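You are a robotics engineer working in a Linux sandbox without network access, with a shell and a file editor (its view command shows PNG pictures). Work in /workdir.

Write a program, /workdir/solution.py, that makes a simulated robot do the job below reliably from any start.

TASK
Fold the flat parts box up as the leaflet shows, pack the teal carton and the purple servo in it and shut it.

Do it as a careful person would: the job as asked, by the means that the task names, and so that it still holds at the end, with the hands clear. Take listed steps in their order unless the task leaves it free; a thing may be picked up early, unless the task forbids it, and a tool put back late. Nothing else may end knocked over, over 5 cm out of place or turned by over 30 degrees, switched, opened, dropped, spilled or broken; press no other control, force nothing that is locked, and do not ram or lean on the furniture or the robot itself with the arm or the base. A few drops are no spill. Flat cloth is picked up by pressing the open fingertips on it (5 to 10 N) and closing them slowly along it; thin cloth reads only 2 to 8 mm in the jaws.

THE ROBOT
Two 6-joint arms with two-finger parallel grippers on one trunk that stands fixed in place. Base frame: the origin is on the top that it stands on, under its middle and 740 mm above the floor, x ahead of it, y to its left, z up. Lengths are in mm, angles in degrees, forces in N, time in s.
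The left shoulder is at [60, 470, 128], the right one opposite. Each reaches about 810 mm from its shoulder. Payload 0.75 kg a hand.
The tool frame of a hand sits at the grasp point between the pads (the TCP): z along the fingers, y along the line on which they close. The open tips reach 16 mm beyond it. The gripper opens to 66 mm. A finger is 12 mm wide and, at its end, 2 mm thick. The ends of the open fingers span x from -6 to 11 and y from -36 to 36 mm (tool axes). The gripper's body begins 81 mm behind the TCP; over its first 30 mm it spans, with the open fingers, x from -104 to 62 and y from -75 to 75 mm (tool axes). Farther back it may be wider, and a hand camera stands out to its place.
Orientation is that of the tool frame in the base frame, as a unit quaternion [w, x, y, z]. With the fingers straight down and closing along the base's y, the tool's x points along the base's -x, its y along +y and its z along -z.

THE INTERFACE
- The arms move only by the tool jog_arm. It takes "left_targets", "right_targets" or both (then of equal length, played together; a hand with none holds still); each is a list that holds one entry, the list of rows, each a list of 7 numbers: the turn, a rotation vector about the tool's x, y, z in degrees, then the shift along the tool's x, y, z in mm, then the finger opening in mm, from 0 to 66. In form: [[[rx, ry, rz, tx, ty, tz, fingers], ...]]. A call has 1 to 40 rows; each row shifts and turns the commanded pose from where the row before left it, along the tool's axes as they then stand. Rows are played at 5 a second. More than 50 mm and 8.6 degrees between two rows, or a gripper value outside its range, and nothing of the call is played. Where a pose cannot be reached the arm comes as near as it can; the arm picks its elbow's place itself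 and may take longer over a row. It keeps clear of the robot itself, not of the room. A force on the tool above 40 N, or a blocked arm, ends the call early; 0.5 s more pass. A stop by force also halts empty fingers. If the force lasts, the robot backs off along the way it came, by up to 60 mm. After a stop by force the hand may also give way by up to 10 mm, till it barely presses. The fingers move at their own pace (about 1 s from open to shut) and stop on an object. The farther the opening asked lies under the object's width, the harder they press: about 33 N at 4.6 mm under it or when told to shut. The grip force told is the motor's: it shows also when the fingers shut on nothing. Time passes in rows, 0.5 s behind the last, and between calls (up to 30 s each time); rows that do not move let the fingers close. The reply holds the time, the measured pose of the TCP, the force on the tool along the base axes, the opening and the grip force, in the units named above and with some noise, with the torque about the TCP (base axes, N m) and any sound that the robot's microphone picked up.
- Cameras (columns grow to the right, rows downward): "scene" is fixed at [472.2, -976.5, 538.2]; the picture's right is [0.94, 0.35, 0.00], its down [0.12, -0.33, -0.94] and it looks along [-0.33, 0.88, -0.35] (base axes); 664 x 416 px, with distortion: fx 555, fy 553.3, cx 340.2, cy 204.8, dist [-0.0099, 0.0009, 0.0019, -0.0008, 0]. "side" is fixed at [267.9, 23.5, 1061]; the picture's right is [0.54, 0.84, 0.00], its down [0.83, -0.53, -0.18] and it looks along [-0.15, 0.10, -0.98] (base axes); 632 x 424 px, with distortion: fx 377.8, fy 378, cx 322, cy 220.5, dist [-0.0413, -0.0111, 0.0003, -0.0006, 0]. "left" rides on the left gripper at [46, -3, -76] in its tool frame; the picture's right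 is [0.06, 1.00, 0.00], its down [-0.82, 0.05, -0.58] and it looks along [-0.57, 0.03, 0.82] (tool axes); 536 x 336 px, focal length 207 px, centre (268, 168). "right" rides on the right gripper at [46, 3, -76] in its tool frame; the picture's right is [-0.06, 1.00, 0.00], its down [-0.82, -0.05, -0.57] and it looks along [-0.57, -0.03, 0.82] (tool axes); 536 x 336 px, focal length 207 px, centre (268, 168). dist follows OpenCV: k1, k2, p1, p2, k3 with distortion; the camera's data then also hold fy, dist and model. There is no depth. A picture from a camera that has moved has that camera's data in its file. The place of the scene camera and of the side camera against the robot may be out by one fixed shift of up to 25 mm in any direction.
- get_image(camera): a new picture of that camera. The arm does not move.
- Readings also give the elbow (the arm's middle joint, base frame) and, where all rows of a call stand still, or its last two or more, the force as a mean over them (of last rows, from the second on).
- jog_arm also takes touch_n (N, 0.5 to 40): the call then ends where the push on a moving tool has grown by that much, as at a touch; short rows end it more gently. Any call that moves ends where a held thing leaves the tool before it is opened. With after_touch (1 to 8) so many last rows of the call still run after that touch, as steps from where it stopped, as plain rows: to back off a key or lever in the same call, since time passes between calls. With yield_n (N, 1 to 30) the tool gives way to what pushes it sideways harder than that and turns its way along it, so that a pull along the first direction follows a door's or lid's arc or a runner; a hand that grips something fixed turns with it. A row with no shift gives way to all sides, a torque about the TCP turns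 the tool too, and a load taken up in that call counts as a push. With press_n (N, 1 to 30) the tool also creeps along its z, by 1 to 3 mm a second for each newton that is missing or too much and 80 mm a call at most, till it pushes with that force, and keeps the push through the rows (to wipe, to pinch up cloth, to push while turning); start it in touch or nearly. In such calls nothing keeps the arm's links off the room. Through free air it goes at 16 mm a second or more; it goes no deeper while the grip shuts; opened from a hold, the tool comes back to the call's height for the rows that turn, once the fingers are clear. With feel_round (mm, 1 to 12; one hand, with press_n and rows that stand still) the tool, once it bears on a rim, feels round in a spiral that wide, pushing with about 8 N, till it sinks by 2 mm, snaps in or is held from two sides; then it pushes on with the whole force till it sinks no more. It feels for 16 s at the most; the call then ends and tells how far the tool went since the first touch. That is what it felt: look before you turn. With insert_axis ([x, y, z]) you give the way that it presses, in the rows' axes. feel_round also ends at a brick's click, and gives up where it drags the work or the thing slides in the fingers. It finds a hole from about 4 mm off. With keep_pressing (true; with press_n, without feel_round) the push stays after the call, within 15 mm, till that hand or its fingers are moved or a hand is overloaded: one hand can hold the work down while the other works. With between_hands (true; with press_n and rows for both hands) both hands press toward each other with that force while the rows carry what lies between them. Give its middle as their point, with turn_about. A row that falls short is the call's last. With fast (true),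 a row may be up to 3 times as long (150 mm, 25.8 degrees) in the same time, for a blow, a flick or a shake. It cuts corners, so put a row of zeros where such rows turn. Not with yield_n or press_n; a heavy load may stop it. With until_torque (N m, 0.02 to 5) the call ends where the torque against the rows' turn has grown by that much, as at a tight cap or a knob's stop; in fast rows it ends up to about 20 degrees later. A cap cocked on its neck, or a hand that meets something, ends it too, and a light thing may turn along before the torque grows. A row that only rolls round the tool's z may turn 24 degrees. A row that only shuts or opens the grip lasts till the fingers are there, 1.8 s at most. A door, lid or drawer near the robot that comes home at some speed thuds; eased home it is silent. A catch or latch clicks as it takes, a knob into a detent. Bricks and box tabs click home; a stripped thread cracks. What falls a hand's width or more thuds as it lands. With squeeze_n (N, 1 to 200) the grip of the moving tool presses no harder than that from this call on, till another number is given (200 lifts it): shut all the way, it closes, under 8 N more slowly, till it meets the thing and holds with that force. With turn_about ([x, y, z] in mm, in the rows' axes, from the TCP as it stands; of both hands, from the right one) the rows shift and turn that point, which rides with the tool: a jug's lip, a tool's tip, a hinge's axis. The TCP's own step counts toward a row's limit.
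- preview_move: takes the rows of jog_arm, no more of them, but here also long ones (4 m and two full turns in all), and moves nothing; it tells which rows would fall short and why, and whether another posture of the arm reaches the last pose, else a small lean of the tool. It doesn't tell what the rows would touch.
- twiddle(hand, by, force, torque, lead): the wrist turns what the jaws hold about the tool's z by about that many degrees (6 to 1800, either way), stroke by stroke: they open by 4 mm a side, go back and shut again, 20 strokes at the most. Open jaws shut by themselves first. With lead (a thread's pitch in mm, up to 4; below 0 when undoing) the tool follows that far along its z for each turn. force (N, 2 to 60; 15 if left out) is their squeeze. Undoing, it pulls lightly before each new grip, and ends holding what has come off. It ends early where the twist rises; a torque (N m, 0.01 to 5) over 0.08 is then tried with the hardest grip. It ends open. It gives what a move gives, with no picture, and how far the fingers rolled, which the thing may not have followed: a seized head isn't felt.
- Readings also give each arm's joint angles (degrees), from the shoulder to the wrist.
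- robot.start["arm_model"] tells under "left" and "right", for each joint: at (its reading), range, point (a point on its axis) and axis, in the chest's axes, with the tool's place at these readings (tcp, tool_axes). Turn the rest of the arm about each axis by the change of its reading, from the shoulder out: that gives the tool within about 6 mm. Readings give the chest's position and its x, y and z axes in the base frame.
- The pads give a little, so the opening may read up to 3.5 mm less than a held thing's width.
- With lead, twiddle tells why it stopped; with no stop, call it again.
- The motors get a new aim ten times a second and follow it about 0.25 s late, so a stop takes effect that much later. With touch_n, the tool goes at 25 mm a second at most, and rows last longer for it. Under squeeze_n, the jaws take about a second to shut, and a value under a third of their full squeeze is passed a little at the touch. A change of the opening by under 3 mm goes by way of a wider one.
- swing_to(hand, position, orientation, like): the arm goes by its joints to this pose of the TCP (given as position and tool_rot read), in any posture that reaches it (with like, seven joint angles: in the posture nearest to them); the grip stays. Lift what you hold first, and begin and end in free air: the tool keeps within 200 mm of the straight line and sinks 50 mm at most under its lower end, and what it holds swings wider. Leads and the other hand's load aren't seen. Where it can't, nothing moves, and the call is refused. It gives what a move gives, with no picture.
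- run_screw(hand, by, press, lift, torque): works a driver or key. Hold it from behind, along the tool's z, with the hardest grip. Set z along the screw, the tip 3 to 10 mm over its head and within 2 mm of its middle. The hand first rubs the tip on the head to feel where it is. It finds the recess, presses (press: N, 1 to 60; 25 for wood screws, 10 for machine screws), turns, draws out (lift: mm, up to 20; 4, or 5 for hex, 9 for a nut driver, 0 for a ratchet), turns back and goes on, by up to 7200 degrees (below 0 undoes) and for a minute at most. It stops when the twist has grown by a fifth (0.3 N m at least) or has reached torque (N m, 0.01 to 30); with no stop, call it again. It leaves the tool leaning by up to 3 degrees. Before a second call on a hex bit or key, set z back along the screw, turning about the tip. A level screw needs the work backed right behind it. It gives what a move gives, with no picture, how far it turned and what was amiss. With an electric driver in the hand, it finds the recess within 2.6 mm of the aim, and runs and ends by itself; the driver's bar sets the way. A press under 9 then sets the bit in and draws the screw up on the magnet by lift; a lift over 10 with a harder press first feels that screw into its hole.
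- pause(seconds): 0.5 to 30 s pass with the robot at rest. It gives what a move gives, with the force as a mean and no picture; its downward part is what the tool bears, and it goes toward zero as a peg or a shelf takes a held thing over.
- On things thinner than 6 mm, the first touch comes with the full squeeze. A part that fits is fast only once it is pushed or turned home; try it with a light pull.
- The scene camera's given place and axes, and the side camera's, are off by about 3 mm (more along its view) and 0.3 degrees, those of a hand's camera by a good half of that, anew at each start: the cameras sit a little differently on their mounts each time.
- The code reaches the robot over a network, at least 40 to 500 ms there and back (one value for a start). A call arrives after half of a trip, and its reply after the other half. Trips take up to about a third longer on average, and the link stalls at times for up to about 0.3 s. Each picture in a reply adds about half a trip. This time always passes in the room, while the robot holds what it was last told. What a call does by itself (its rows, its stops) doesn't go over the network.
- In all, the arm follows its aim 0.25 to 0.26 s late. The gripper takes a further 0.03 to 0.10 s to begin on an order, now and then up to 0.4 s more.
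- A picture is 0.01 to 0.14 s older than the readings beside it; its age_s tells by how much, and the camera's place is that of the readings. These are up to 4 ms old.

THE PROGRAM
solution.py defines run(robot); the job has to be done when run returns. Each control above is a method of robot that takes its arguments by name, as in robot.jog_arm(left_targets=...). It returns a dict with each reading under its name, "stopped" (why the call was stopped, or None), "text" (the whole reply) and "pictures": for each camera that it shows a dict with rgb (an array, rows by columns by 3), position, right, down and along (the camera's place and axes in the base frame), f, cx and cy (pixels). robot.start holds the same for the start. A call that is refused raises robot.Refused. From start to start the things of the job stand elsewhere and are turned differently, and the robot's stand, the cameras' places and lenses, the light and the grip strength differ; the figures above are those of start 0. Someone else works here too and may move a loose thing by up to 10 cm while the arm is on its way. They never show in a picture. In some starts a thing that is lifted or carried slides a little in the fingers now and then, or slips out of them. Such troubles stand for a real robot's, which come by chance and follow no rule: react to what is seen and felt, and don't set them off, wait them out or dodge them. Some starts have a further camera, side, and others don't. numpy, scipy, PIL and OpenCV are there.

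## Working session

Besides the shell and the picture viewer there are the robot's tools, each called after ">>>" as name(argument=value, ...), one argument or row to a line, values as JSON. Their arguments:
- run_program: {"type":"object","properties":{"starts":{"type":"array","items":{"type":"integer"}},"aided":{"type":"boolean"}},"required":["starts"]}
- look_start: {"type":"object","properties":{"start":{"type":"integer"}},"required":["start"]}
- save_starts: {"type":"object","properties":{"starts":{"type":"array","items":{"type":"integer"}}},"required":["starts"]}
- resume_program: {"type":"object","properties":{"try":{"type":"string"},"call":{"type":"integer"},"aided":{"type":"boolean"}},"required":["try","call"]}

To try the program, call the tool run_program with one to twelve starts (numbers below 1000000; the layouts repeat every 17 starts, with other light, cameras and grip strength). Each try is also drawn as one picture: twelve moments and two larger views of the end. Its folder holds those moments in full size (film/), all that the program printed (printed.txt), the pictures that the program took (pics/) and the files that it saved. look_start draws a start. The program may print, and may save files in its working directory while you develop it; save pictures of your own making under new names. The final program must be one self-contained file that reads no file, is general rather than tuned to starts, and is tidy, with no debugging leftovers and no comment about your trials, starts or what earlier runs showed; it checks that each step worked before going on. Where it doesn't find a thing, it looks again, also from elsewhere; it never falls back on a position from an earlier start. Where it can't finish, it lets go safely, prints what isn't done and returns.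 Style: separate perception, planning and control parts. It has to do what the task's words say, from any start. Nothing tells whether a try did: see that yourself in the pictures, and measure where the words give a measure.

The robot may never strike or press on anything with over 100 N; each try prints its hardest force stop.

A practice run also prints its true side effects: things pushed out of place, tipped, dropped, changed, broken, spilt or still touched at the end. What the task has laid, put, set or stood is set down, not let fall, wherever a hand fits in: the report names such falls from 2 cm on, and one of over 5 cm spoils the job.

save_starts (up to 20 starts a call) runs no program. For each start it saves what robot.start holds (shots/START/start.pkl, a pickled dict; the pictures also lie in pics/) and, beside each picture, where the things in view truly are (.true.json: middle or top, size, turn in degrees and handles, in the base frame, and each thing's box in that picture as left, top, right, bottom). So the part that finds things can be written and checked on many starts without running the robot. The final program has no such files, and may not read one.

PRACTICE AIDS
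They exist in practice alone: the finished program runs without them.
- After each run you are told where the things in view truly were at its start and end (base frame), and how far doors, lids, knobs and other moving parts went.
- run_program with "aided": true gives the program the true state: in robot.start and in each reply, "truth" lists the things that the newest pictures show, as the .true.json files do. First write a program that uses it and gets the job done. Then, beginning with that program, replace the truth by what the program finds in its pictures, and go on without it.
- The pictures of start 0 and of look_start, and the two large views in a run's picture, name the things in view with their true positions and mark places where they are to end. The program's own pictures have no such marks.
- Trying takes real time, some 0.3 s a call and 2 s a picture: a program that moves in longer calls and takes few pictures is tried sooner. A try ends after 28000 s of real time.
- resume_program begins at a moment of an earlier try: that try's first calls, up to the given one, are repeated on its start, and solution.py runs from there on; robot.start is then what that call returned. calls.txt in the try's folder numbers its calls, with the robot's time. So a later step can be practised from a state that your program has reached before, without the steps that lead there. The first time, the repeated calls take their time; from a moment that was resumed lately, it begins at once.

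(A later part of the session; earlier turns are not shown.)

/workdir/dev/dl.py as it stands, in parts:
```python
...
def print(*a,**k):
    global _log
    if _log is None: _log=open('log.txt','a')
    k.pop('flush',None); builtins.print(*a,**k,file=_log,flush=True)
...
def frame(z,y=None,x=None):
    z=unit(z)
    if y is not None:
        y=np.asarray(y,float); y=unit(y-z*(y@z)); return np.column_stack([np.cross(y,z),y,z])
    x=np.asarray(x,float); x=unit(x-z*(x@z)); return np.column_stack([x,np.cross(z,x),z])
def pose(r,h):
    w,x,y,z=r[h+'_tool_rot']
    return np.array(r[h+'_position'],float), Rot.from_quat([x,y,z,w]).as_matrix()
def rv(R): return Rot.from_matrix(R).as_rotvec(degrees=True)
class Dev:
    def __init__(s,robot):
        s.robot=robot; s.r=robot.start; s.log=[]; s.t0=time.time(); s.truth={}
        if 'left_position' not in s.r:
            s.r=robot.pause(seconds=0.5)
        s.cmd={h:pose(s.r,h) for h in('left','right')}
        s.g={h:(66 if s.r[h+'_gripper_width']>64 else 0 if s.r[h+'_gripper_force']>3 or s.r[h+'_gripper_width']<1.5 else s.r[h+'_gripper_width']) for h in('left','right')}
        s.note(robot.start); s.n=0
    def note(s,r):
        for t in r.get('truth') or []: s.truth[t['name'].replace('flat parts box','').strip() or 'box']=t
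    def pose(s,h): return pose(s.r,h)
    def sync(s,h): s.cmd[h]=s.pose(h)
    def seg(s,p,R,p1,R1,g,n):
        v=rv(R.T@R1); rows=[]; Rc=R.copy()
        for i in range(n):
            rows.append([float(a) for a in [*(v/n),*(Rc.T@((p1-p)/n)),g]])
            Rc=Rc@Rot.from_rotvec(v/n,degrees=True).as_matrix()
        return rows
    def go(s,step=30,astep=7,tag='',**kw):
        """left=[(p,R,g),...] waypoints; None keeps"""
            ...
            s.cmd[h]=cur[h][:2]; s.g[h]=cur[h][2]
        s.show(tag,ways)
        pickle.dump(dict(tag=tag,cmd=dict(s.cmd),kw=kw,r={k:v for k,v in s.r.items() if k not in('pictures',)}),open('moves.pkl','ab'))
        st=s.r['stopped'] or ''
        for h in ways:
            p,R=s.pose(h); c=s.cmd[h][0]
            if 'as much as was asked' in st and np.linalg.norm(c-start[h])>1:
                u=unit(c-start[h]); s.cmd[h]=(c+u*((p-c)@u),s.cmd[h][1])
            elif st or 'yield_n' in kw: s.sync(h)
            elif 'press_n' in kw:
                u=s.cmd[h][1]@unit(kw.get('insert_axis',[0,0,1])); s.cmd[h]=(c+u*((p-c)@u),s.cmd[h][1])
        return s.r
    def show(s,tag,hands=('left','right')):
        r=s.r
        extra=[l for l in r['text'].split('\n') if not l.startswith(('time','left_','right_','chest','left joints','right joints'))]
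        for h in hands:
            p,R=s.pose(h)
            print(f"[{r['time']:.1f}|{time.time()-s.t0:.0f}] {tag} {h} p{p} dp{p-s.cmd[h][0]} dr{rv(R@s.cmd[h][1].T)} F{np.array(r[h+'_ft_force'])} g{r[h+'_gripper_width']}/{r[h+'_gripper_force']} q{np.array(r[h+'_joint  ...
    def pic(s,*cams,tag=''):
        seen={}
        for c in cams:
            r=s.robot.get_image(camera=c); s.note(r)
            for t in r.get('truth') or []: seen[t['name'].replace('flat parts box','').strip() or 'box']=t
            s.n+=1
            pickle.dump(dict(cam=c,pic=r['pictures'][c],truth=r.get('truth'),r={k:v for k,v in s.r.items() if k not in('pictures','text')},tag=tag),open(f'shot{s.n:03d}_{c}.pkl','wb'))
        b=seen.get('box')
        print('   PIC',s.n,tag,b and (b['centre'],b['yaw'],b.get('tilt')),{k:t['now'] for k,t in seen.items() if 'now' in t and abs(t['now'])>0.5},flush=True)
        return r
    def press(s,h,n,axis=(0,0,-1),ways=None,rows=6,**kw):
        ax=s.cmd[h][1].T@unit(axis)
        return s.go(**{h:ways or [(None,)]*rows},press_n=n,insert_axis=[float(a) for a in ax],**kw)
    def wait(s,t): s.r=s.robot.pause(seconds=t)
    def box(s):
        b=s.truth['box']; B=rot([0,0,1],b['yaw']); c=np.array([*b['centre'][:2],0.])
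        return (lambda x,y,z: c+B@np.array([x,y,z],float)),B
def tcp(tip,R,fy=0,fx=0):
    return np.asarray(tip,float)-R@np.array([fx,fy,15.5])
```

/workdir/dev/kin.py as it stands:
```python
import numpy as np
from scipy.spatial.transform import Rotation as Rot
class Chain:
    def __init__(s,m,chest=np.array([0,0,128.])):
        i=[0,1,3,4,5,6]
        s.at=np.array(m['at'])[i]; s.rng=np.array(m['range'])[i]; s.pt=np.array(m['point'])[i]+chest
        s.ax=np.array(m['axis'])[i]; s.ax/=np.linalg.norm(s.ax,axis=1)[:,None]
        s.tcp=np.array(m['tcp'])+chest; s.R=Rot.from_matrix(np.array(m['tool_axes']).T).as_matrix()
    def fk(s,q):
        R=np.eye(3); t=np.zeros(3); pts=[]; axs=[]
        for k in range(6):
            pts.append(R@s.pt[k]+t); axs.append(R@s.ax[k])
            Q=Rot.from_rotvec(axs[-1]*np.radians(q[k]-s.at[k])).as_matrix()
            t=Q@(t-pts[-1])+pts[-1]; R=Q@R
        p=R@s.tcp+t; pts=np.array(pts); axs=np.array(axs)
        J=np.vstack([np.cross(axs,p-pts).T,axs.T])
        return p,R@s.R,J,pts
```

```bash
cd /workdir; grep -B1 -A0 'passed' runs/014_start0/log.txt | cut -c1-250; grep -v PIC runs/014_start0/log.txt | head -6 | cut -c1-200
cat > tmp/comp.py <<'E'
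import sys,pickle,glob; sys.path.insert(0,'dev')
from dl import *
from kin import Chain
import builtins; print=builtins.print
def load(f):
    o=[]
    with open(f,'rb') as g:
        while 1:
            try:o.append(pickle.load(g))
            except EOFError: return o
np.set_printoptions(precision=2)
for run in sorted(glob.glob('runs/014*')):
    am=pickle.load(open(run+'/arm.pkl','rb')); M=load(run+'/moves.pkl')
    for h in('left','right'):
        ch=Chain(am[h]); D=[];T=[];S=[];Js=[]; qp=None; bad=False
        for m in M:
            r=m['r']; q=np.array(r[h+'_joint angles'])[[0,1,3,4,5,6]]
            if r['stopped'] and h in r['stopped']: bad=True
            if qp is not None and np.abs(q-qp).max()>3 and m['tag']=='cal' and not bad:
                p,R=pose(r,h); J=ch.fk(q)[2]; J[:3]/=1000
                e=np.r_[(p-m['cmd'][h][0])/1000,np.radians(rv(R@m['cmd'][h][1].T))]
                if np.abs(e[:3]).max()<.02:
                    W=np.r_[r.get(h+'_mean force',r[h+'_ft_force']),r[h+'_wrist_torque']]
                    D.append(np.linalg.solve(J,e)); T.append(J.T@W); S.append(np.sign(q-qp)); Js.append(J)
            qp=q
        if len(D)<5: continue
        D,T,S=map(np.array,(D,T,S)); print(run,h,len(D))
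        for k in range(6):
            A=np.c_[T[:,k],np.ones(len(D))]; c=np.linalg.lstsq(A,D[:,k],rcond=None)[0]
            print('  j',k,'K %.0f off %.2f deg  res %.2f of %.2f deg; |tau| %.2f'%(1/c[0],np.degrees(c[1]),np.degrees((A@c-D[:,k]).std()),np.degrees(D[:,k].std()),np.abs(T[:,k]).mean()))
E
python3 tmp/comp.py
```

```text
   PIC 15  ([28.0, 209.0, 2.0], -16.0, 0) {}
[62.4|76] cal right p[184.5  58.1  20.9] dp[ -8.4   0.7 -80. ] dr[ 0.1 -8.8  4.2] F[ 0.1  2.8 -1.5] g66.0/0.1 q[ 74  28 100  22  19 -25] in row 7 (right hand): F passed its limit at 40 N (the reading 
[1.2|1]  left p[332.2 451.  329.1] dp[ 0.   0.8 -0.9] dr[-0.1  0.1  0. ] F[-7.   0.4 -9.5] g66.0/0.0 q[  4 -13  84   0 109   4]  
[2.0|2]  right p[288.4  11.7 212.4] dp[  -0.7   -1.1 -117.6] dr[ 0.5 -0.1 -0. ] F[-3.4 -7.6 -2.3] g66.0/0.0 q[ 65  49  15   0 117  64]  ['right hand out of reach, approached as far as the arm can: row
[5.3|6]  right p[ 169.9 -200.9  176.9] dp[  -0.1   -0.9 -123.1] dr[ 0.  -0.2 -0.5] F[3.6 8.4 2.2] g66.0/0.1 q[ 68 -12 113   0  79 -22]  
[8.5|9]  left p[169.1 204.6 297.6] dp[-0.9  4.6 -2.4] dr[ 0.9 -0.2  0.5] F[-3.2  7.7 -6.4] g66.0/0.1 q[ 68 -12  90  -1 103 -22]  
[11.1|12] cal left p[139.1 254.5 131.4] dp[ 2.   1.  -1.2] dr[ 0.8 -0.3 -0.2] F[ 5.1 -7.   2.8] g66.0/0.0 q[ 48 -28 139  28  64 -13]  
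[13.4|16] cal left p[184.1 219.7 221.5] dp[-1.9  2.5 -3.9] dr[ 0.8 -0.2  0.3] F[-6.4  4.4 -5.9] g66.0/0.1 q[ 44 -21 117  28  79 -41]  
runs/014_start0 left 14
  j 0 K 140 off 0.08 deg  res 0.25 of 0.29 deg; |tau| 0.28
  j 1 K 311 off 0.08 deg  res 0.33 of 0.38 deg; |tau| 0.85
  j 2 K 306 off 0.31 deg  res 0.27 of 0.52 deg; |tau| 2.20
  j 3 K -944 off -0.82 deg  res 0.18 of 0.18 deg; |tau| 0.24
  j 4 K -2223 off -0.14 deg  res 0.22 of 0.22 deg; |tau| 0.88
  j 5 K -82 off 0.17 deg  res 0.28 of 0.28 deg; |tau| 0.05
runs/014_start25 left 14
  j 0 K 547 off 0.09 deg  res 0.19 of 0.20 deg; |tau| 0.56
  j 1 K 446 off 0.29 deg  res 0.70 of 0.71 deg; |tau| 1.09
  j 2 K 545 off 0.12 deg  res 0.32 of 0.48 deg; |tau| 3.25
  j 3 K -3449 off -0.64 deg  res 0.28 of 0.28 deg; |tau| 0.17
  j 4 K -1198 off 0.18 deg  res 0.32 of 0.34 deg; |tau| 2.27
  j 5 K -27 off 0.26 deg  res 0.39 of 0.41 deg; |tau| 0.05
runs/014_start25 right 14
  j 0 K -375 off 0.03 deg  res 0.18 of 0.18 deg; |tau| 0.27
  j 1 K 1939 off -0.38 deg  res 0.29 of 0.29 deg; |tau| 0.63
  j 2 K 358 off 0.17 deg  res 0.21 of 0.45 deg; |tau| 2.37
  j 3 K -207 off -0.14 deg  res 0.16 of 0.18 deg; |tau| 0.22
  j 4 K -910 off -0.05 deg  res 0.26 of 0.27 deg; |tau| 0.98
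  j 5 K 53 off -0.05 deg  res 0.29 of 0.29 deg; |tau| 0.04
runs/014_start44 left 14
  j 0 K -4209 off 0.11 deg  res 0.15 of 0.15 deg; |tau| 0.52
  j 1 K 221 off 0.32 deg  res 0.64 of 0.72 deg; |tau| 1.31
  j 2 K 480 off -0.03 deg  res 0.18 of 0.40 deg; |tau| 2.84
  j 3 K 251 off -0.54 deg  res 0.33 of 0.33 deg; |tau| 0.19
  j 4 K 3039 off 0.12 deg  res 0.23 of 0.23 deg; |tau| 1.80
  j 5 K -41 off 0.09 deg  res 0.33 of 0.34 deg; |tau| 0.06
runs/014_start44 right 14
  j 0 K 174 off 0.27 deg  res 0.21 of 0.23 deg; |tau| 0.18
  j 1 K 292 off -0.24 deg  res 0.28 of 0.33 deg; |tau| 0.84
  j 2 K 271 off 0.24 deg  res 0.22 of 0.41 deg; |tau| 1.47
  j 3 K 1438 off -0.55 deg  res 0.23 of 0.23 deg; |tau| 0.12
  j 4 K 2186 off -0.28 deg  res 0.26 of 0.26 deg; |tau| 0.52
  j 5 K 18 off 0.43 deg  res 0.26 of 0.31 deg; |tau| 0.05
```

```bash
cd /workdir; sed -i "s/r.get(h+'_mean force',r\[h+'_ft_force'\])/r[h+'_ft_force']/" tmp/comp.py; python3 tmp/comp.py | head -21; python3 - <<'E'
import sys,pickle; sys.path.insert(0,'dev')
exec(open('tmp/comp.py').read().split('np.set_print')[0])
M=load('runs/014_start25/moves.pkl')
for m in M[4:26]:
    r=m['r']; h='right' if m is not None and M.index(m)<18 else 'left'
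    p,R=pose(r,h); print(h,p.round(),'dp',p-m['cmd'][h][0],'dr',rv(R@m['cmd'][h][1].T),r[h+'_ft_force'],r.get(h+'_mean force'),r[h+'_wrist_torque'])
print(load('runs/014_start0/moves.pkl')[1]['r'].keys())
E
grep -o "right hand out of reach.*" runs/014_start0/log.txt | head -2
```

```text
runs/014_start0 left 14
  j 0 K 188 off 0.08 deg  res 0.25 of 0.29 deg; |tau| 0.37
  j 1 K 339 off 0.07 deg  res 0.34 of 0.38 deg; |tau| 0.89
  j 2 K 328 off 0.30 deg  res 0.28 of 0.52 deg; |tau| 2.34
  j 3 K -464 off -0.82 deg  res 0.17 of 0.18 deg; |tau| 0.30
  j 4 K -2590 off -0.14 deg  res 0.22 of 0.22 deg; |tau| 0.94
  j 5 K -82 off 0.17 deg  res 0.28 of 0.28 deg; |tau| 0.05
runs/014_start25 left 14
  j 0 K 552 off 0.09 deg  res 0.19 of 0.20 deg; |tau| 0.59
  j 1 K 1951 off 0.36 deg  res 0.71 of 0.71 deg; |tau| 1.19
  j 2 K 558 off 0.12 deg  res 0.31 of 0.48 deg; |tau| 3.28
  j 3 K -2649 off -0.64 deg  res 0.28 of 0.28 deg; |tau| 0.18
  j 4 K -1183 off 0.19 deg  res 0.32 of 0.34 deg; |tau| 2.26
  j 5 K -27 off 0.26 deg  res 0.39 of 0.41 deg; |tau| 0.05
runs/014_start25 right 14
  j 0 K -1516 off 0.03 deg  res 0.18 of 0.18 deg; |tau| 0.33
  j 1 K 877 off -0.37 deg  res 0.29 of 0.29 deg; |tau| 0.61
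  j 2 K 329 off 0.18 deg  res 0.22 of 0.45 deg; |tau| 2.12
  j 3 K -173 off -0.13 deg  res 0.16 of 0.18 deg; |tau| 0.22
  j 4 K -851 off -0.05 deg  res 0.26 of 0.27 deg; |tau| 0.88
  j 5 K 53 off -0.05 deg  res 0.29 of 0.29 deg; |tau| 0.04
right [ 174. -166.  262.] dp [ 0.6 -2.4  4.8] dr [ 0.3 -0.7  0.2] [-0.1, 0.8, 4.6] [0.35, 0.42, 4.86] [-0.32, 0.02, 0.11]
right hand out of reach, approached as far as the arm can: row 1 (row 1: the arm is stretched; short by 22.0 mm and 0.0 degrees)']Traceback (most recent call last):
  File "<stdin>", line 5, in <module>
ValueError: The truth value of an array with more than one element is ambiguous. Use a.any() or a.all()
```

```bash
cd /workdir; grep ' cal ' runs/014_start25/log.txt | sed 's/ g66[^q]*/ /' | cut -c1-150; grep -c reach runs/014*/log.txt
```

```text
[12.4|13] cal right p[ 174.3 -165.7  262.1] dp[ 0.6 -2.4  4.8] dr[ 0.3 -0.7  0.2] F[-0.1  0.8  4.6] g65.8/0.1 q[ 53 -12 101  28  86 -48]  
[16.0|19] cal right p[ 192.  -190.1   95.5] dp[1.2 2.  4.6] dr[ 0.7 -0.3  0.1] F[1.2 0.  6.3] g65.8/0.0 q[ 60 -17 139  12  33  10]  
[20.4|24] cal right p[ 138.6 -234.2  210.4] dp[-1.2 -1.7 -1.7] dr[-0.1 -0.1 -0.2] F[-1.2 -1.  -3.1] g65.8/0.1 q[ 71 -22 115   1  85 -55]  
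[25.0|29] cal right p[ 142.2 -251.3  149.2] dp[ 0.3 -0.2  0.4] dr[ 0.1 -0.5  0.4] F[4.7 5.8 2.6] g65.8/0.1 q[ 51 -29 136  24  67  11]  
[29.9|35] cal right p[ 141.9 -178.7  173.5] dp[ 0.1 -2.4 -1.4] dr[ 0.  -0.1 -0.2] F[-0.7 -6.7 -2.8] g65.8/0.1 q[ 74 -13 114   1  73 -62]  
[32.7|39] cal right p[ 196.8 -177.7  202.7] dp[-0.5 -3.1 -0.5] dr[ 0.2 -0.3 -0.1] F[-3.1 -4.4 -2.3] g65.8/0.1 q[  50  -11  110   25   77 -112]  
[36.4|43] cal right p[ 174.7 -233.   192.6] dp[0.3 1.4 0.8] dr[ 0.3 -0.4  0.1] F[2.1 4.9 1.3] g65.8/0.1 q[ 69 -28 125  -7  68 -31]  
[39.7|47] cal right p[ 153.3 -167.5  249.7] dp[-0.5 -2.1 -1. ] dr[ 0.1 -0.2 -0.2] F[-1.1 -8.  -6.3] g65.8/0.1 q[ 82 -16 104 -14  81 -70]  
[44.1|52] cal right p[ 161.5 -225.   162.1] dp[ 0.5  0.5 -0.2] dr[-0.4 -0.3  0.4] F[4.2 8.3 1.9] g65.8/0.1 q[ 60 -18 122  10  74 -14]  
[46.6|55] cal right p[ 197.9 -187.4  121. ] dp[0.4 0.1 4.3] dr[ 0.4 -0.2 -0.2] F[-0.1 -0.2  5.1] g65.8/0.1 q[ 75 -13 129 -22  52  16]  
[49.8|59] cal right p[ 189.2 -230.5  138.4] dp[-1.7 -1.4 -0.2] dr[ 0.3 -0.2  0.3] F[-6.4 -4.9 -3.4] g65.8/0.0 q[ 43 -12 125  27  74 -59]  
[53.0|63] cal right p[ 178.9 -245.8  127. ] dp[ 0.8 -0.4  0. ] dr[ 0.1 -0.1  0.1] F[2.7 6.8 0.8] g65.8/0.1 q[ 71 -35 146 -17  42 -43]  
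[57.0|66] cal right p[ 148.1 -231.8  154.7] dp[-1.6 -2.  -0.4] dr[ 0.2 -0.4  0.2] F[-5.  -5.3 -3. ] g65.8/0.1 q[ 53 -18 125  22  76 -17]  
[60.5|70] cal right p[ 173.  -190.8   95.4] dp[0.8 1.1 4.9] dr[ 0.7 -0.4 -0.2] F[ 1.7 -0.4  4.4] g65.8/0.0 q[ 60  -9 128  15  55 -61]  
[66.4|76] cal left p[174.1 -63.3 211.1] dp[ 1.2  2.7 -1.6] dr[ 0.6 -0.5 -0.1] F[-3.8 12.4 -3.7] q[69 21 70 26 67 29]  
[70.1|79] cal left p[143.6 -53.  139.8] dp[ 1.5 -0.2 -9.8] dr[1.5 0.1 0.4] F[  5.1 -16.    0.5] q[ 75  20  84  20  54 -32]  
[73.5|83] cal left p[138.4 -93.5 172.3] dp[ 0.9  2.4 -0.8] dr[ 0.5 -0.3  0.3] F[-3.  16.  -4.3] q[ 83  29  62  -2  68 -64]  
[75.8|86] cal left p[191.2 -33.3  91.3] dp[ -0.7   2.2 -10. ] dr[ 1.7 -0.3 -0.5] F[  3.6 -15.4  -1.2] q[ 79  21  91 -12  45 -42]  
[78.7|89] cal left p[154.  -58.5 119.3] dp[-2.2  2.2  0.1] dr[ 0.2 -0.6 -0.2] F[-4.1  8.5  0.5] q[ 70  22  89  39  48 -99]  
[81.4|93] cal left p[174.1 -90.6 185.7] dp[ 1.3  2.  -0.9] dr[ 0.3 -0.1 -0. ] F[-1.9 14.5 -4.6] q[ 80  25  67  -6  61 -75]  
[85.1|97] cal left p[159.3 -58.3  72.8] dp[ 0.8  1.5 -9.3] dr[ 1.4 -0.3 -0.3] F[  2.  -14.3  -0.8] q[ 80  24  92  -2  37 -14]  
[87.2|100] cal left p[184.4 -31.2  82.4] dp[ 2.6  1.2 -9. ] dr[ 0.8 -0.4  0.3] F[  4.1 -13.5  -3.8] q[ 73  22  92  11  45 -35]  
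[89.6|103] cal left p[192.9 -42.1 220.3] dp[-3.8  2.5 -1.3] dr[ 0.3 -0.5 -0.4] F[-4.7 14.5 -7.1] q[ 72  22  64  10  76 -14]  
[92.2|107] cal left p[169.6 -51.1 163.6] dp[-0.9 -0.6 -8.8] dr[ 1.6  0.  -0.1] F[  5.3 -14.8  -0.3] q[ 70  16  90  31  46 -49]  
[94.7|109] cal left p[185.7 -35.7 214.7] dp[ 2.1 -1.5 -7.6] dr[ 1.1 -0.2 -0.1] F[  2.6 -11.1  -1.2] q[ 80   6  95 -15  37  -8]  
[97.3|112] cal left p[141.7 -76.  154.6] dp[-1.6  2.3 -0.9] dr[ 0.6 -0.4 -0. ] F[-4.2 13.7 -3.5] q[ 76  26  71  17  64 -34]  
[99.8|116] cal left p[160.  -96.2  79.5] dp[ 0.5 -0.5  3.7] dr[ 0.1 -0.7 -0.2] F[-0.8  0.7  4. ] q[ 75  32  75  20  51 -64]  
[103.2|120] cal left p[154.2 -86.4 106.7] dp[  2.5   2.4 -13.5] dr[ 1.7 -0.4  0.3] F[ 1.3 -6.5 -4.8] q[ 86  25  86 -24  41  20]  
runs/014_start0/log.txt:1
runs/014_start25/log.txt:0
runs/014_start44/log.txt:0
```

```bash
cd /workdir; python3 - <<'E'
s=open('dev/dl.py').read()
s=s.replace("elif st or 'yield_n' in kw: s.sync(h)","elif st or 'yield_n' in kw or h+' hand out of reach' in s.r['text']: s.sync(h)")
s=s.replace("    def wait(s,t)","""    def settle(s,h,tol=2.5,n=2):
        for i in range(n):
            p,R=s.pose(h); t=s.cmd[h]
            if np.linalg.norm(p-t[0])<tol: return
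            s.cmd[h]=(p,t[1]); s.go(**{h:[t]},tag='  settle')
    def preview(s,h,p,R):
        t=s.robot.preview_move(**{h+'_targets':[s.seg(*s.cmd[h],np.asarray(p,float),R,s.g[h],20)]})['text']; print('   preview',np.round(p),t[:260])
    def wait(s,t)""")
s=s.replace("""        for h in hands:
            p,R=s.pose(h)
            print(""","""        for h in hands:
            p,R=s.pose(h)
            if s.quiet and not r['stopped'] and not extra and tag in('','over','pre','up','back','off','  settle'): continue
            print(""").replace("class Dev:\n","class Dev:\n    quiet=True\n")
s=s.replace("""extra=[l for l in r['text'].split('\\n') if not l.startswith(('time','left_','right_','chest','left joints','right joints'))]""","""extra=[l[:200] for l in r['text'].split('\\n') if not l.startswith(('time','left_','right_','chest','left joints','right joints','stopped in','stops so far'))]""")
s=s.replace("""p{p} dp{p-s.cmd[h][0]} dr{rv(R@s.cmd[h][1].T)} F{np.array(r[h+'_ft_force'])}""","""{s.inbox(h)} dp{(p-s.cmd[h][0]).round().astype(int)} F{np.array(r[h+'_ft_force']).round().astype(int)}""").replace("[{r['time']:.1f}|{time.time()-s.t0:.0f}] {tag} {h}","[{r['time']:.0f}] {tag} {h[0]}")
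s=s.replace("    def box(s):","""    fy=0
    def inbox(s,h):
        if 'box' not in s.truth: return s.pose(h)[0]
        P,B=s.box(); p,R=s.pose(h); return B.T@(p+R@[0,s.fy*s.r[h+'_gripper_width']/2,15.5]-P(0,0,0))
    def box(s):""")
s=s.replace("print('   PIC',s.n,tag,b and (b['centre'],b['yaw'],b.get('tilt')),{k:t['now'] for k,t in seen.items() if 'now' in t and abs(t['now'])>0.5},flush=True)","print('   PIC',s.n,tag,b and (*b['centre'],b['yaw'],b.get('tilt')),' '.join(''.join(w[0] for w in k.split())+'=%.0f'%t['now'] for k,t in sorted(seen.items()) if 'now' in t and abs(t['now'])>0.5),flush=True)")
open('dev/dl.py','w').write(s)
E
cat > dev/ops.py <<'E'
from dl import *
def lean(B,dx,dy,x):
    """tool whose body leans by dx, dy degrees toward box +X, +Y"""
    return frame(B@[-np.tan(np.radians(dx)),-np.tan(np.radians(dy)),-1],x=B@np.array(x,float))
def hold(d,h,x,y,dy,n=20):
    P,B=d.box(); R=lean(B,0,dy,[0,np.sign(dy),0]); d.fy=0
    d.go(**{h:[(tcp(P(x,y,110),R),R,0)]},step=45,tag='over')
    d.go(**{h:[(tcp(P(x,y,8),R),)]},tag='over')
    d.press(h,n,keep_pressing=True,rows=10,tag='hold')
def lift(d,h,z=130,g=None): d.go(**{h:[(np.array([*d.pose(h)[0][:2],z]),None,g)]},tag='up')
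def side(d,N,s,Y=5,top=146,tilt=25):
    P,B=d.box()
    R=lean(B,tilt*s,0,[0,1,0]); d.fy=sg=np.sign(R[:,1]@B@[s,0,0])
    T=lambda x,z,g=66: (tcp(P(s*x,Y,z),R,sg*g/2),R,g)
    def A(a,r=42,g=66):
        a=np.radians(a); return T(91.5+r*np.cos(a)+1.5*np.sin(a),1.5+r*np.sin(a),g)
    d.go(**{N:[T(158,80)]},tag='over',step=45); d.pic(N); P,B=d.box()
    d.go(**{N:[T(158,8)]},tag='over'); d.settle(N)
    d.press(N,3,rows=6,tag='table')
    z=d.inbox(N)[2]
    d.go(**{N:[T(130,z),T(124,z+12),T(119,z+26),T(114,z+42)]},step=4,tag='lift')
    d.go(**{N:[A(a,44,g) for a,g in zip(np.linspace(75,top,6),(60,50,40,30,20,20))]},step=8,tag='fold')
    d.wait(4); d.pic(N)
    d.go(**{N:[A(110,44,20),A(80,44,20),T(125,60,20),T(125,100,20)]},step=25,tag='back'); d.pic(N)
def ear(d,h,sx,sy,gap=24,dx=0,dy=10):
    P,B=d.box(); d.fy=0
    def I(x,y,g,z=34,k=0):
        R=lean(B,-sx*dx*k,dy*sy*(1-k*(dx>0)),[0,sy,0]); return (tcp(P(sx*(x+g/2),sy*y,z),R),R,g)
    d.go(**{h:[I(116,112,4,95,1)]},tag='over',step=45); d.pic(h); P,B=d.box()
    d.go(**{h:[I(116,112,4,34,1)]},tag='over'); d.settle(h)
    d.go(**{h:[I(100,116,4,k=1),I(78,111,30,k=.6),I(63,95,46,k=.2),I(59,78,46),I(62,62,42),I(68,52,35)]},step=10,tag='sweep')
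    d.go(**{h:[I(102-gap,52,gap)]},step=4,tag='pinch'); d.wait(3); d.pic(h)
    d.go(**{h:[I(64,56,44),I(56,80,54),I(56,92,54),I(56,92,54,100)]},step=20,tag='off'); d.pic(h)
def drag(d,h,goal,at=(0,20)):
    P,B=d.box(); R=lean(B,0,0,[0,1,0]); d.fy=0
    d.go(**{h:[(P(*at,200),R,0),(tcp(P(*at,8),R),R,0)]},step=45,tag='over')
    c=d.cmd[h][0]; v=np.array([*goal,0])-P(0,0,0); v*=1+12/np.linalg.norm(v)
    d.press(h,8,ways=[(None,)]*5+[(c+v,)],step=8,tag='drag')
    d.go(**{h:[(d.pose(h)[0]+[0,0,12],)]},tag='up'); lift(d,h,130,66); d.pic(h)
E
cat > solution.py <<'E'
import sys; sys.path.insert(0,'/workdir/dev')
from ops import *
def run(robot):
    d=Dev(robot); N,F='right','left'
    drag(d,N,(150,-175))
    for p in((0,0,150),(0,-60,100),(0,-100,60),(-80,0,280),(60,-380,60)): d.preview(N,p,frame([0,0,-1],x=[0,-1,0]))
    P,B=d.box()
    d.go(right=[(P(-140,20,130),lean(B,-25,0,[0,1,0]))],step=45)
    hold(d,F,20,-25,-28)
    side(d,N,-1)
    d.go(right=[(P(-60,130,130),lean(B,0,10,[0,1,0])),(P(100,110,130),lean(B,10,10,[0,1,0]))],step=45)
    lift(d,F,60); hold(d,F,-20,-25,-28)
    side(d,N,1)
    d.go(right=[(P(110,120,130),lean(B,0,10,[0,1,0]))],step=45)
    lift(d,F,60); hold(d,F,0,-55,-28,15)
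    ear(d,N,1,1); d.go(right=[(P(0,140,130),lean(B,0,10,[0,1,0]))],step=45); ear(d,N,-1,1); d.pic('scene')
E
cat > dev/L <<'E'
#!/bin/bash
n=$(ls -d /workdir/runs/* | tail -1 | sed 's/.*runs\///; s/_.*//')
for r in /workdir/runs/${1:-$n}_*; do echo $r; sed 's/  */ /g; s/\[ /[/g' $r/log.txt | cut -c1-${W:-230}; tail -1 $r/calls.txt; done
E
```

```text
(no output)
```

>>> run_program(
  starts=[12],
  aided=true,
)

```text
start 12: the program ran to its end; ended at 117 s after 69 calls; force stops 1, the hardest at 40 N; side effects: post box is still touched; picture: runs/015_start12/film.png
truly, at the start (base frame, mm): flat parts box middle [150.0, -128.0, 2.0], turned 172.0 degrees; teal carton middle [18.0, 239.0, 8.0], turned 15.0 degrees; flat parts box inside top [150.0, -130.0, 3.0], turned 172.0 degrees; purple servo middle [119.0, 213.0, 10.0], turned -28.0 degrees; red t-shirt middle [337.0, 247.0, 40.0]; flat parts box left side middle [270.0, -146.0, 2.0], turned to 0.0 degrees (shut 90.0, open 0.0); box leaflet middle [475.0, -232.0, 133.0], turned -89.0 degrees; flat parts box left front ear middle [285.0, -40.0, 2.0], turned to -0.0 degrees (shut 90.0, open 0.0); white basket middle [325.0, 265.0, 30.0], turned -90.0 degrees; flat parts box left back ear middle [254.0, -253.0, 2.0], turned to 0.0 degrees (shut 90.0, open 0.0); flat parts box front wall middle [167.0, -19.0, 2.0], turned to -0.0 degrees (shut 90.0, open 0.0); flat parts box wall top middle [171.0, 13.0, 2.0], turned to -0.0 degrees (shut 90.0, open 0.0); flat parts box inner wall middle [176.0, 45.0, 2.0], turned to -0.0 degrees (shut 90.0, open 0.0); flat parts box back wall middle [134.0, -238.0, 2.0], turned to -0.0 degrees (shut 90.0, open 0.0); flat parts box left lid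 wing middle [226.0, -362.0, 2.0], turned to 0.0 degrees (shut 90.0, open 0.0); flat parts box right side middle [31.0, -111.0, 2.0], turned to -0.0 degrees (shut 90.0, open 0.0)
truly, at the end (base frame, mm): flat parts box middle [148.0, -210.0, 2.0], turned 169.0 degrees; teal carton middle [18.0, 239.0, 8.0], turned 15.0 degrees; flat parts box inside top [148.0, -212.0, 3.0], turned 169.0 degrees; purple servo middle [119.0, 213.0, 10.0], turned -28.0 degrees; flat parts box front wall middle [169.0, -101.0, 2.0], turned to 0.0 degrees (shut 90.0, open 0.0); flat parts box wall top middle [175.0, -69.0, 2.0], turned to -0.0 degrees (shut 90.0, open 0.0); flat parts box left back ear middle [246.0, -338.0, 2.0], turned to 0.3 degrees (shut 90.0, open 0.0); flat parts box inner wall middle [181.0, -38.0, 2.0], turned to -0.0 degrees (shut 90.0, open 0.0); flat parts box left front ear middle [287.0, -127.0, 2.0], turned to 0.0 degrees (shut 90.0, open 0.0); flat parts box right front ear middle [50.0, -82.0, 2.0], turned to 0.0 degrees (shut 90.0, open 0.0); flat parts box left side middle [267.0, -233.0, 2.0], turned to 0.2 degrees (shut 90.0, open 0.0); flat parts box back wall middle [127.0, -319.0, 2.0], turned to 0.0 degrees (shut 90.0, open 0.0); flat parts box right side middle [30.0, -187.0, 2.0], turned to 0.8 degrees (shut 90.0, open 0.0); flat parts box left lid wing middle [215.0, -446.0, 2.0], turned to 0.1 degrees (shut 90.0, open 0.0); flat parts box lid middle [108.0, -422.0, 2.0], turned to -0.0 degrees (shut 90.0, open 0.0); flat parts box right back ear middle [10.0, -293.0, 2.0], turned to 0.2 degrees (shut 90.0, open 0.0)
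truly, parts that move: flat parts box left side turns from 90 (shut) to 0 (open) degrees: 0 at the start, 0 to 0.3 on the way, 0.2 at the end; flat parts box left front ear turns from 90 (shut) to 0 (open) degrees: -0 at the start, -0 to -0 on the way, 0 at the end; flat parts box left back ear turns from 90 (shut) to 0 (open) degrees: 0 at the start, 0 to 0.3 on the way, 0.3 at the end; flat parts box front wall turns from 90 (shut) to 0 (open) degrees: -0 at the start, -0 to 0.1 on the way, 0 at the end; flat parts box wall top turns from 90 (shut) to 0 (open) degrees: -0 at the start, -0 to -0 on the way, -0 at the end; flat parts box inner wall turns from 90 (shut) to 0 (open) degrees: -0 at the start, -0 to -0 on the way, -0 at the end; flat parts box back wall turns from 90 (shut) to 0 (open) degrees: -0 at the start, -0 to -0 on the way, 0 at the end; flat parts box left lid wing turns from 90 (shut) to 0 (open) degrees: 0 at the start, 0 to 0.1 on the way, 0.1 at the end
```

```bash
cd /workdir; dev/L
```

```text
/workdir/runs/015_start12
[7] drag r [-8.1 65.6 3.2] dp[1 12 -5] F[1 11 11] g0.3/25.3 q[72 1 133 0 44 -10] 
 PIC 1 (151.0, -174.0, 2.0, 171.0, 0) 
 preview [0 0 150] right hand would fall short: row 16, 17, 18, 19, 20 (row 16: the arm would meet the robot's body; short by 11.0 mm and 0.0 degrees; no clear posture reaches the last pose from here)
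 preview [0 -60 100] right hand would fall short: row 20 (row 20: the arm would meet the robot's body; short by 6.0 mm and 0.0 degrees; no clear posture reaches the last pose from here; it does with the tool turned by [0.0, 15.0, 
 preview [0 -100 60] right hand would fall short: row 19, 20 (row 19: the arm would meet the robot's body; short by 9.0 mm and 0.0 degrees; no clear posture reaches the last pose from here; it does with the tool turned by [0.0, 15
 preview [-80 0 280] right hand would fall short: row 16, 17, 18, 19, 20 (row 16: the arm would meet the robot's body; short by 17.0 mm and 0.0 degrees; no clear posture reaches the last pose from here)
 preview [60 -380 60] right hand would fall short: row 17, 18, 19, 20 (row 17: the arm would meet the robot's body; short by 7.0 mm and 0.0 degrees; no clear posture reaches the last pose from here)
[22] hold l [13.7 -16.7 8.9] dp[5 -9 1] F[0 4 21] g0.0/24.3 q[80 43 70 13 39 -28] 
 PIC 2 (152.0, -183.0, 2.0, 171.0, 0) 
[28] table r [-157.9 5.4 3.3] dp[0 -1 -5] F[3 2 2] g65.9/0.0 q[39 19 108 19 71 -52] 
[33] lift r [-113.9 8.7 36.9] dp[0 -3 -8] F[4 2 -6] g65.9/0.0 q[44 11 113 20 74 -46] 
[36] fold r [-58.1 5.8 27.2] dp[2 -1 1] F[2 0 5] g19.9/0.2 q[49 10 119 23 66 -44] 
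 PIC 3 (144.0, -186.0, 2.0, 170.0, 0) 
 PIC 4 (144.0, -186.0, 2.0, 170.0, 0) 
[53] hold l [-28.4 -16.2 9.1] dp[6 -9 1] F[0 1 21] g0.0/24.2 q[76 48 59 15 44 -31] 
 PIC 5 (146.0, -196.0, 2.0, 169.0, 0) 
[58] table r [156.4 6.1 4.6] dp[1 -1 -3] F[-1 -1 6] g65.7/0.0 q[113 10 122 -24 64 47] 
[63] lift r [110.3 10.5 39.1] dp[2 -6 -7] F[-1 1 -8] g65.9/0.0 q[106 2 125 -25 68 38] 
[66] fold r [54.1 7.3 27.5] dp[1 -3 1] F[-2 0 5] g19.9/0.1 q[100 2 130 -28 60 37] 
 PIC 6 (146.0, -197.0, 2.0, 169.0, 0) rs=1
 PIC 7 (146.0, -197.0, 2.0, 169.0, 0) rs=1
[79] over l [-8. -47.5 9.8] dp[6 -8 2] F[-2 3 0] g0.0/0.1 q[77 43 69 16 41 -34] in row 4 (left hand): F passed its limit at 40 N (the readings 
[82] hold l [-10.9 -40.8 9.6] dp[2 -7 0] F[-1 6 17] g0.0/0.1 q[77 43 69 17 38 -35] 
 PIC 8 (148.0, -209.0, 2.0, 169.0, 0) rs=1
[91] sweep r [86.8 54.9 34. ] dp[-2 -2 0] F[0 -6 1] g35.3/0.0 q[96 -20 148 -6 44 20] 
[92] pinch r [90.7 53.7 33.7] dp[-1 -1 0] F[1 -7 0] g24.2/0.1 q[97 -20 148 -6 43 22] 
 PIC 9 (148.0, -209.0, 2.0, 169.0, 0) rs=1
 PIC 10 (148.0, -209.0, 2.0, 169.0, 0) rs=1
 PIC 11 (148.0, -210.0, 2.0, 169.0, 0) rs=1
[108] sweep r [-83.5 56.8 30.9] dp[-3 -4 -3] F[-4 -6 1] g35.4/0.1 q[45 -14 144 8 42 -40] 
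[109] pinch r [-87.3 54.7 31.5] dp[-3 -2 -2] F[-5 -6 -1] g24.2/0.2 q[45 -14 143 8 42 -40] 
 PIC 12 (148.0, -210.0, 2.0, 169.0, 0) rs=1
 PIC 13 (148.0, -210.0, 2.0, 169.0, 0) rs=1
 PIC 14 (148.0, -210.0, 2.0, 169.0, 0) rs=1
69 116.3 s get_image
```

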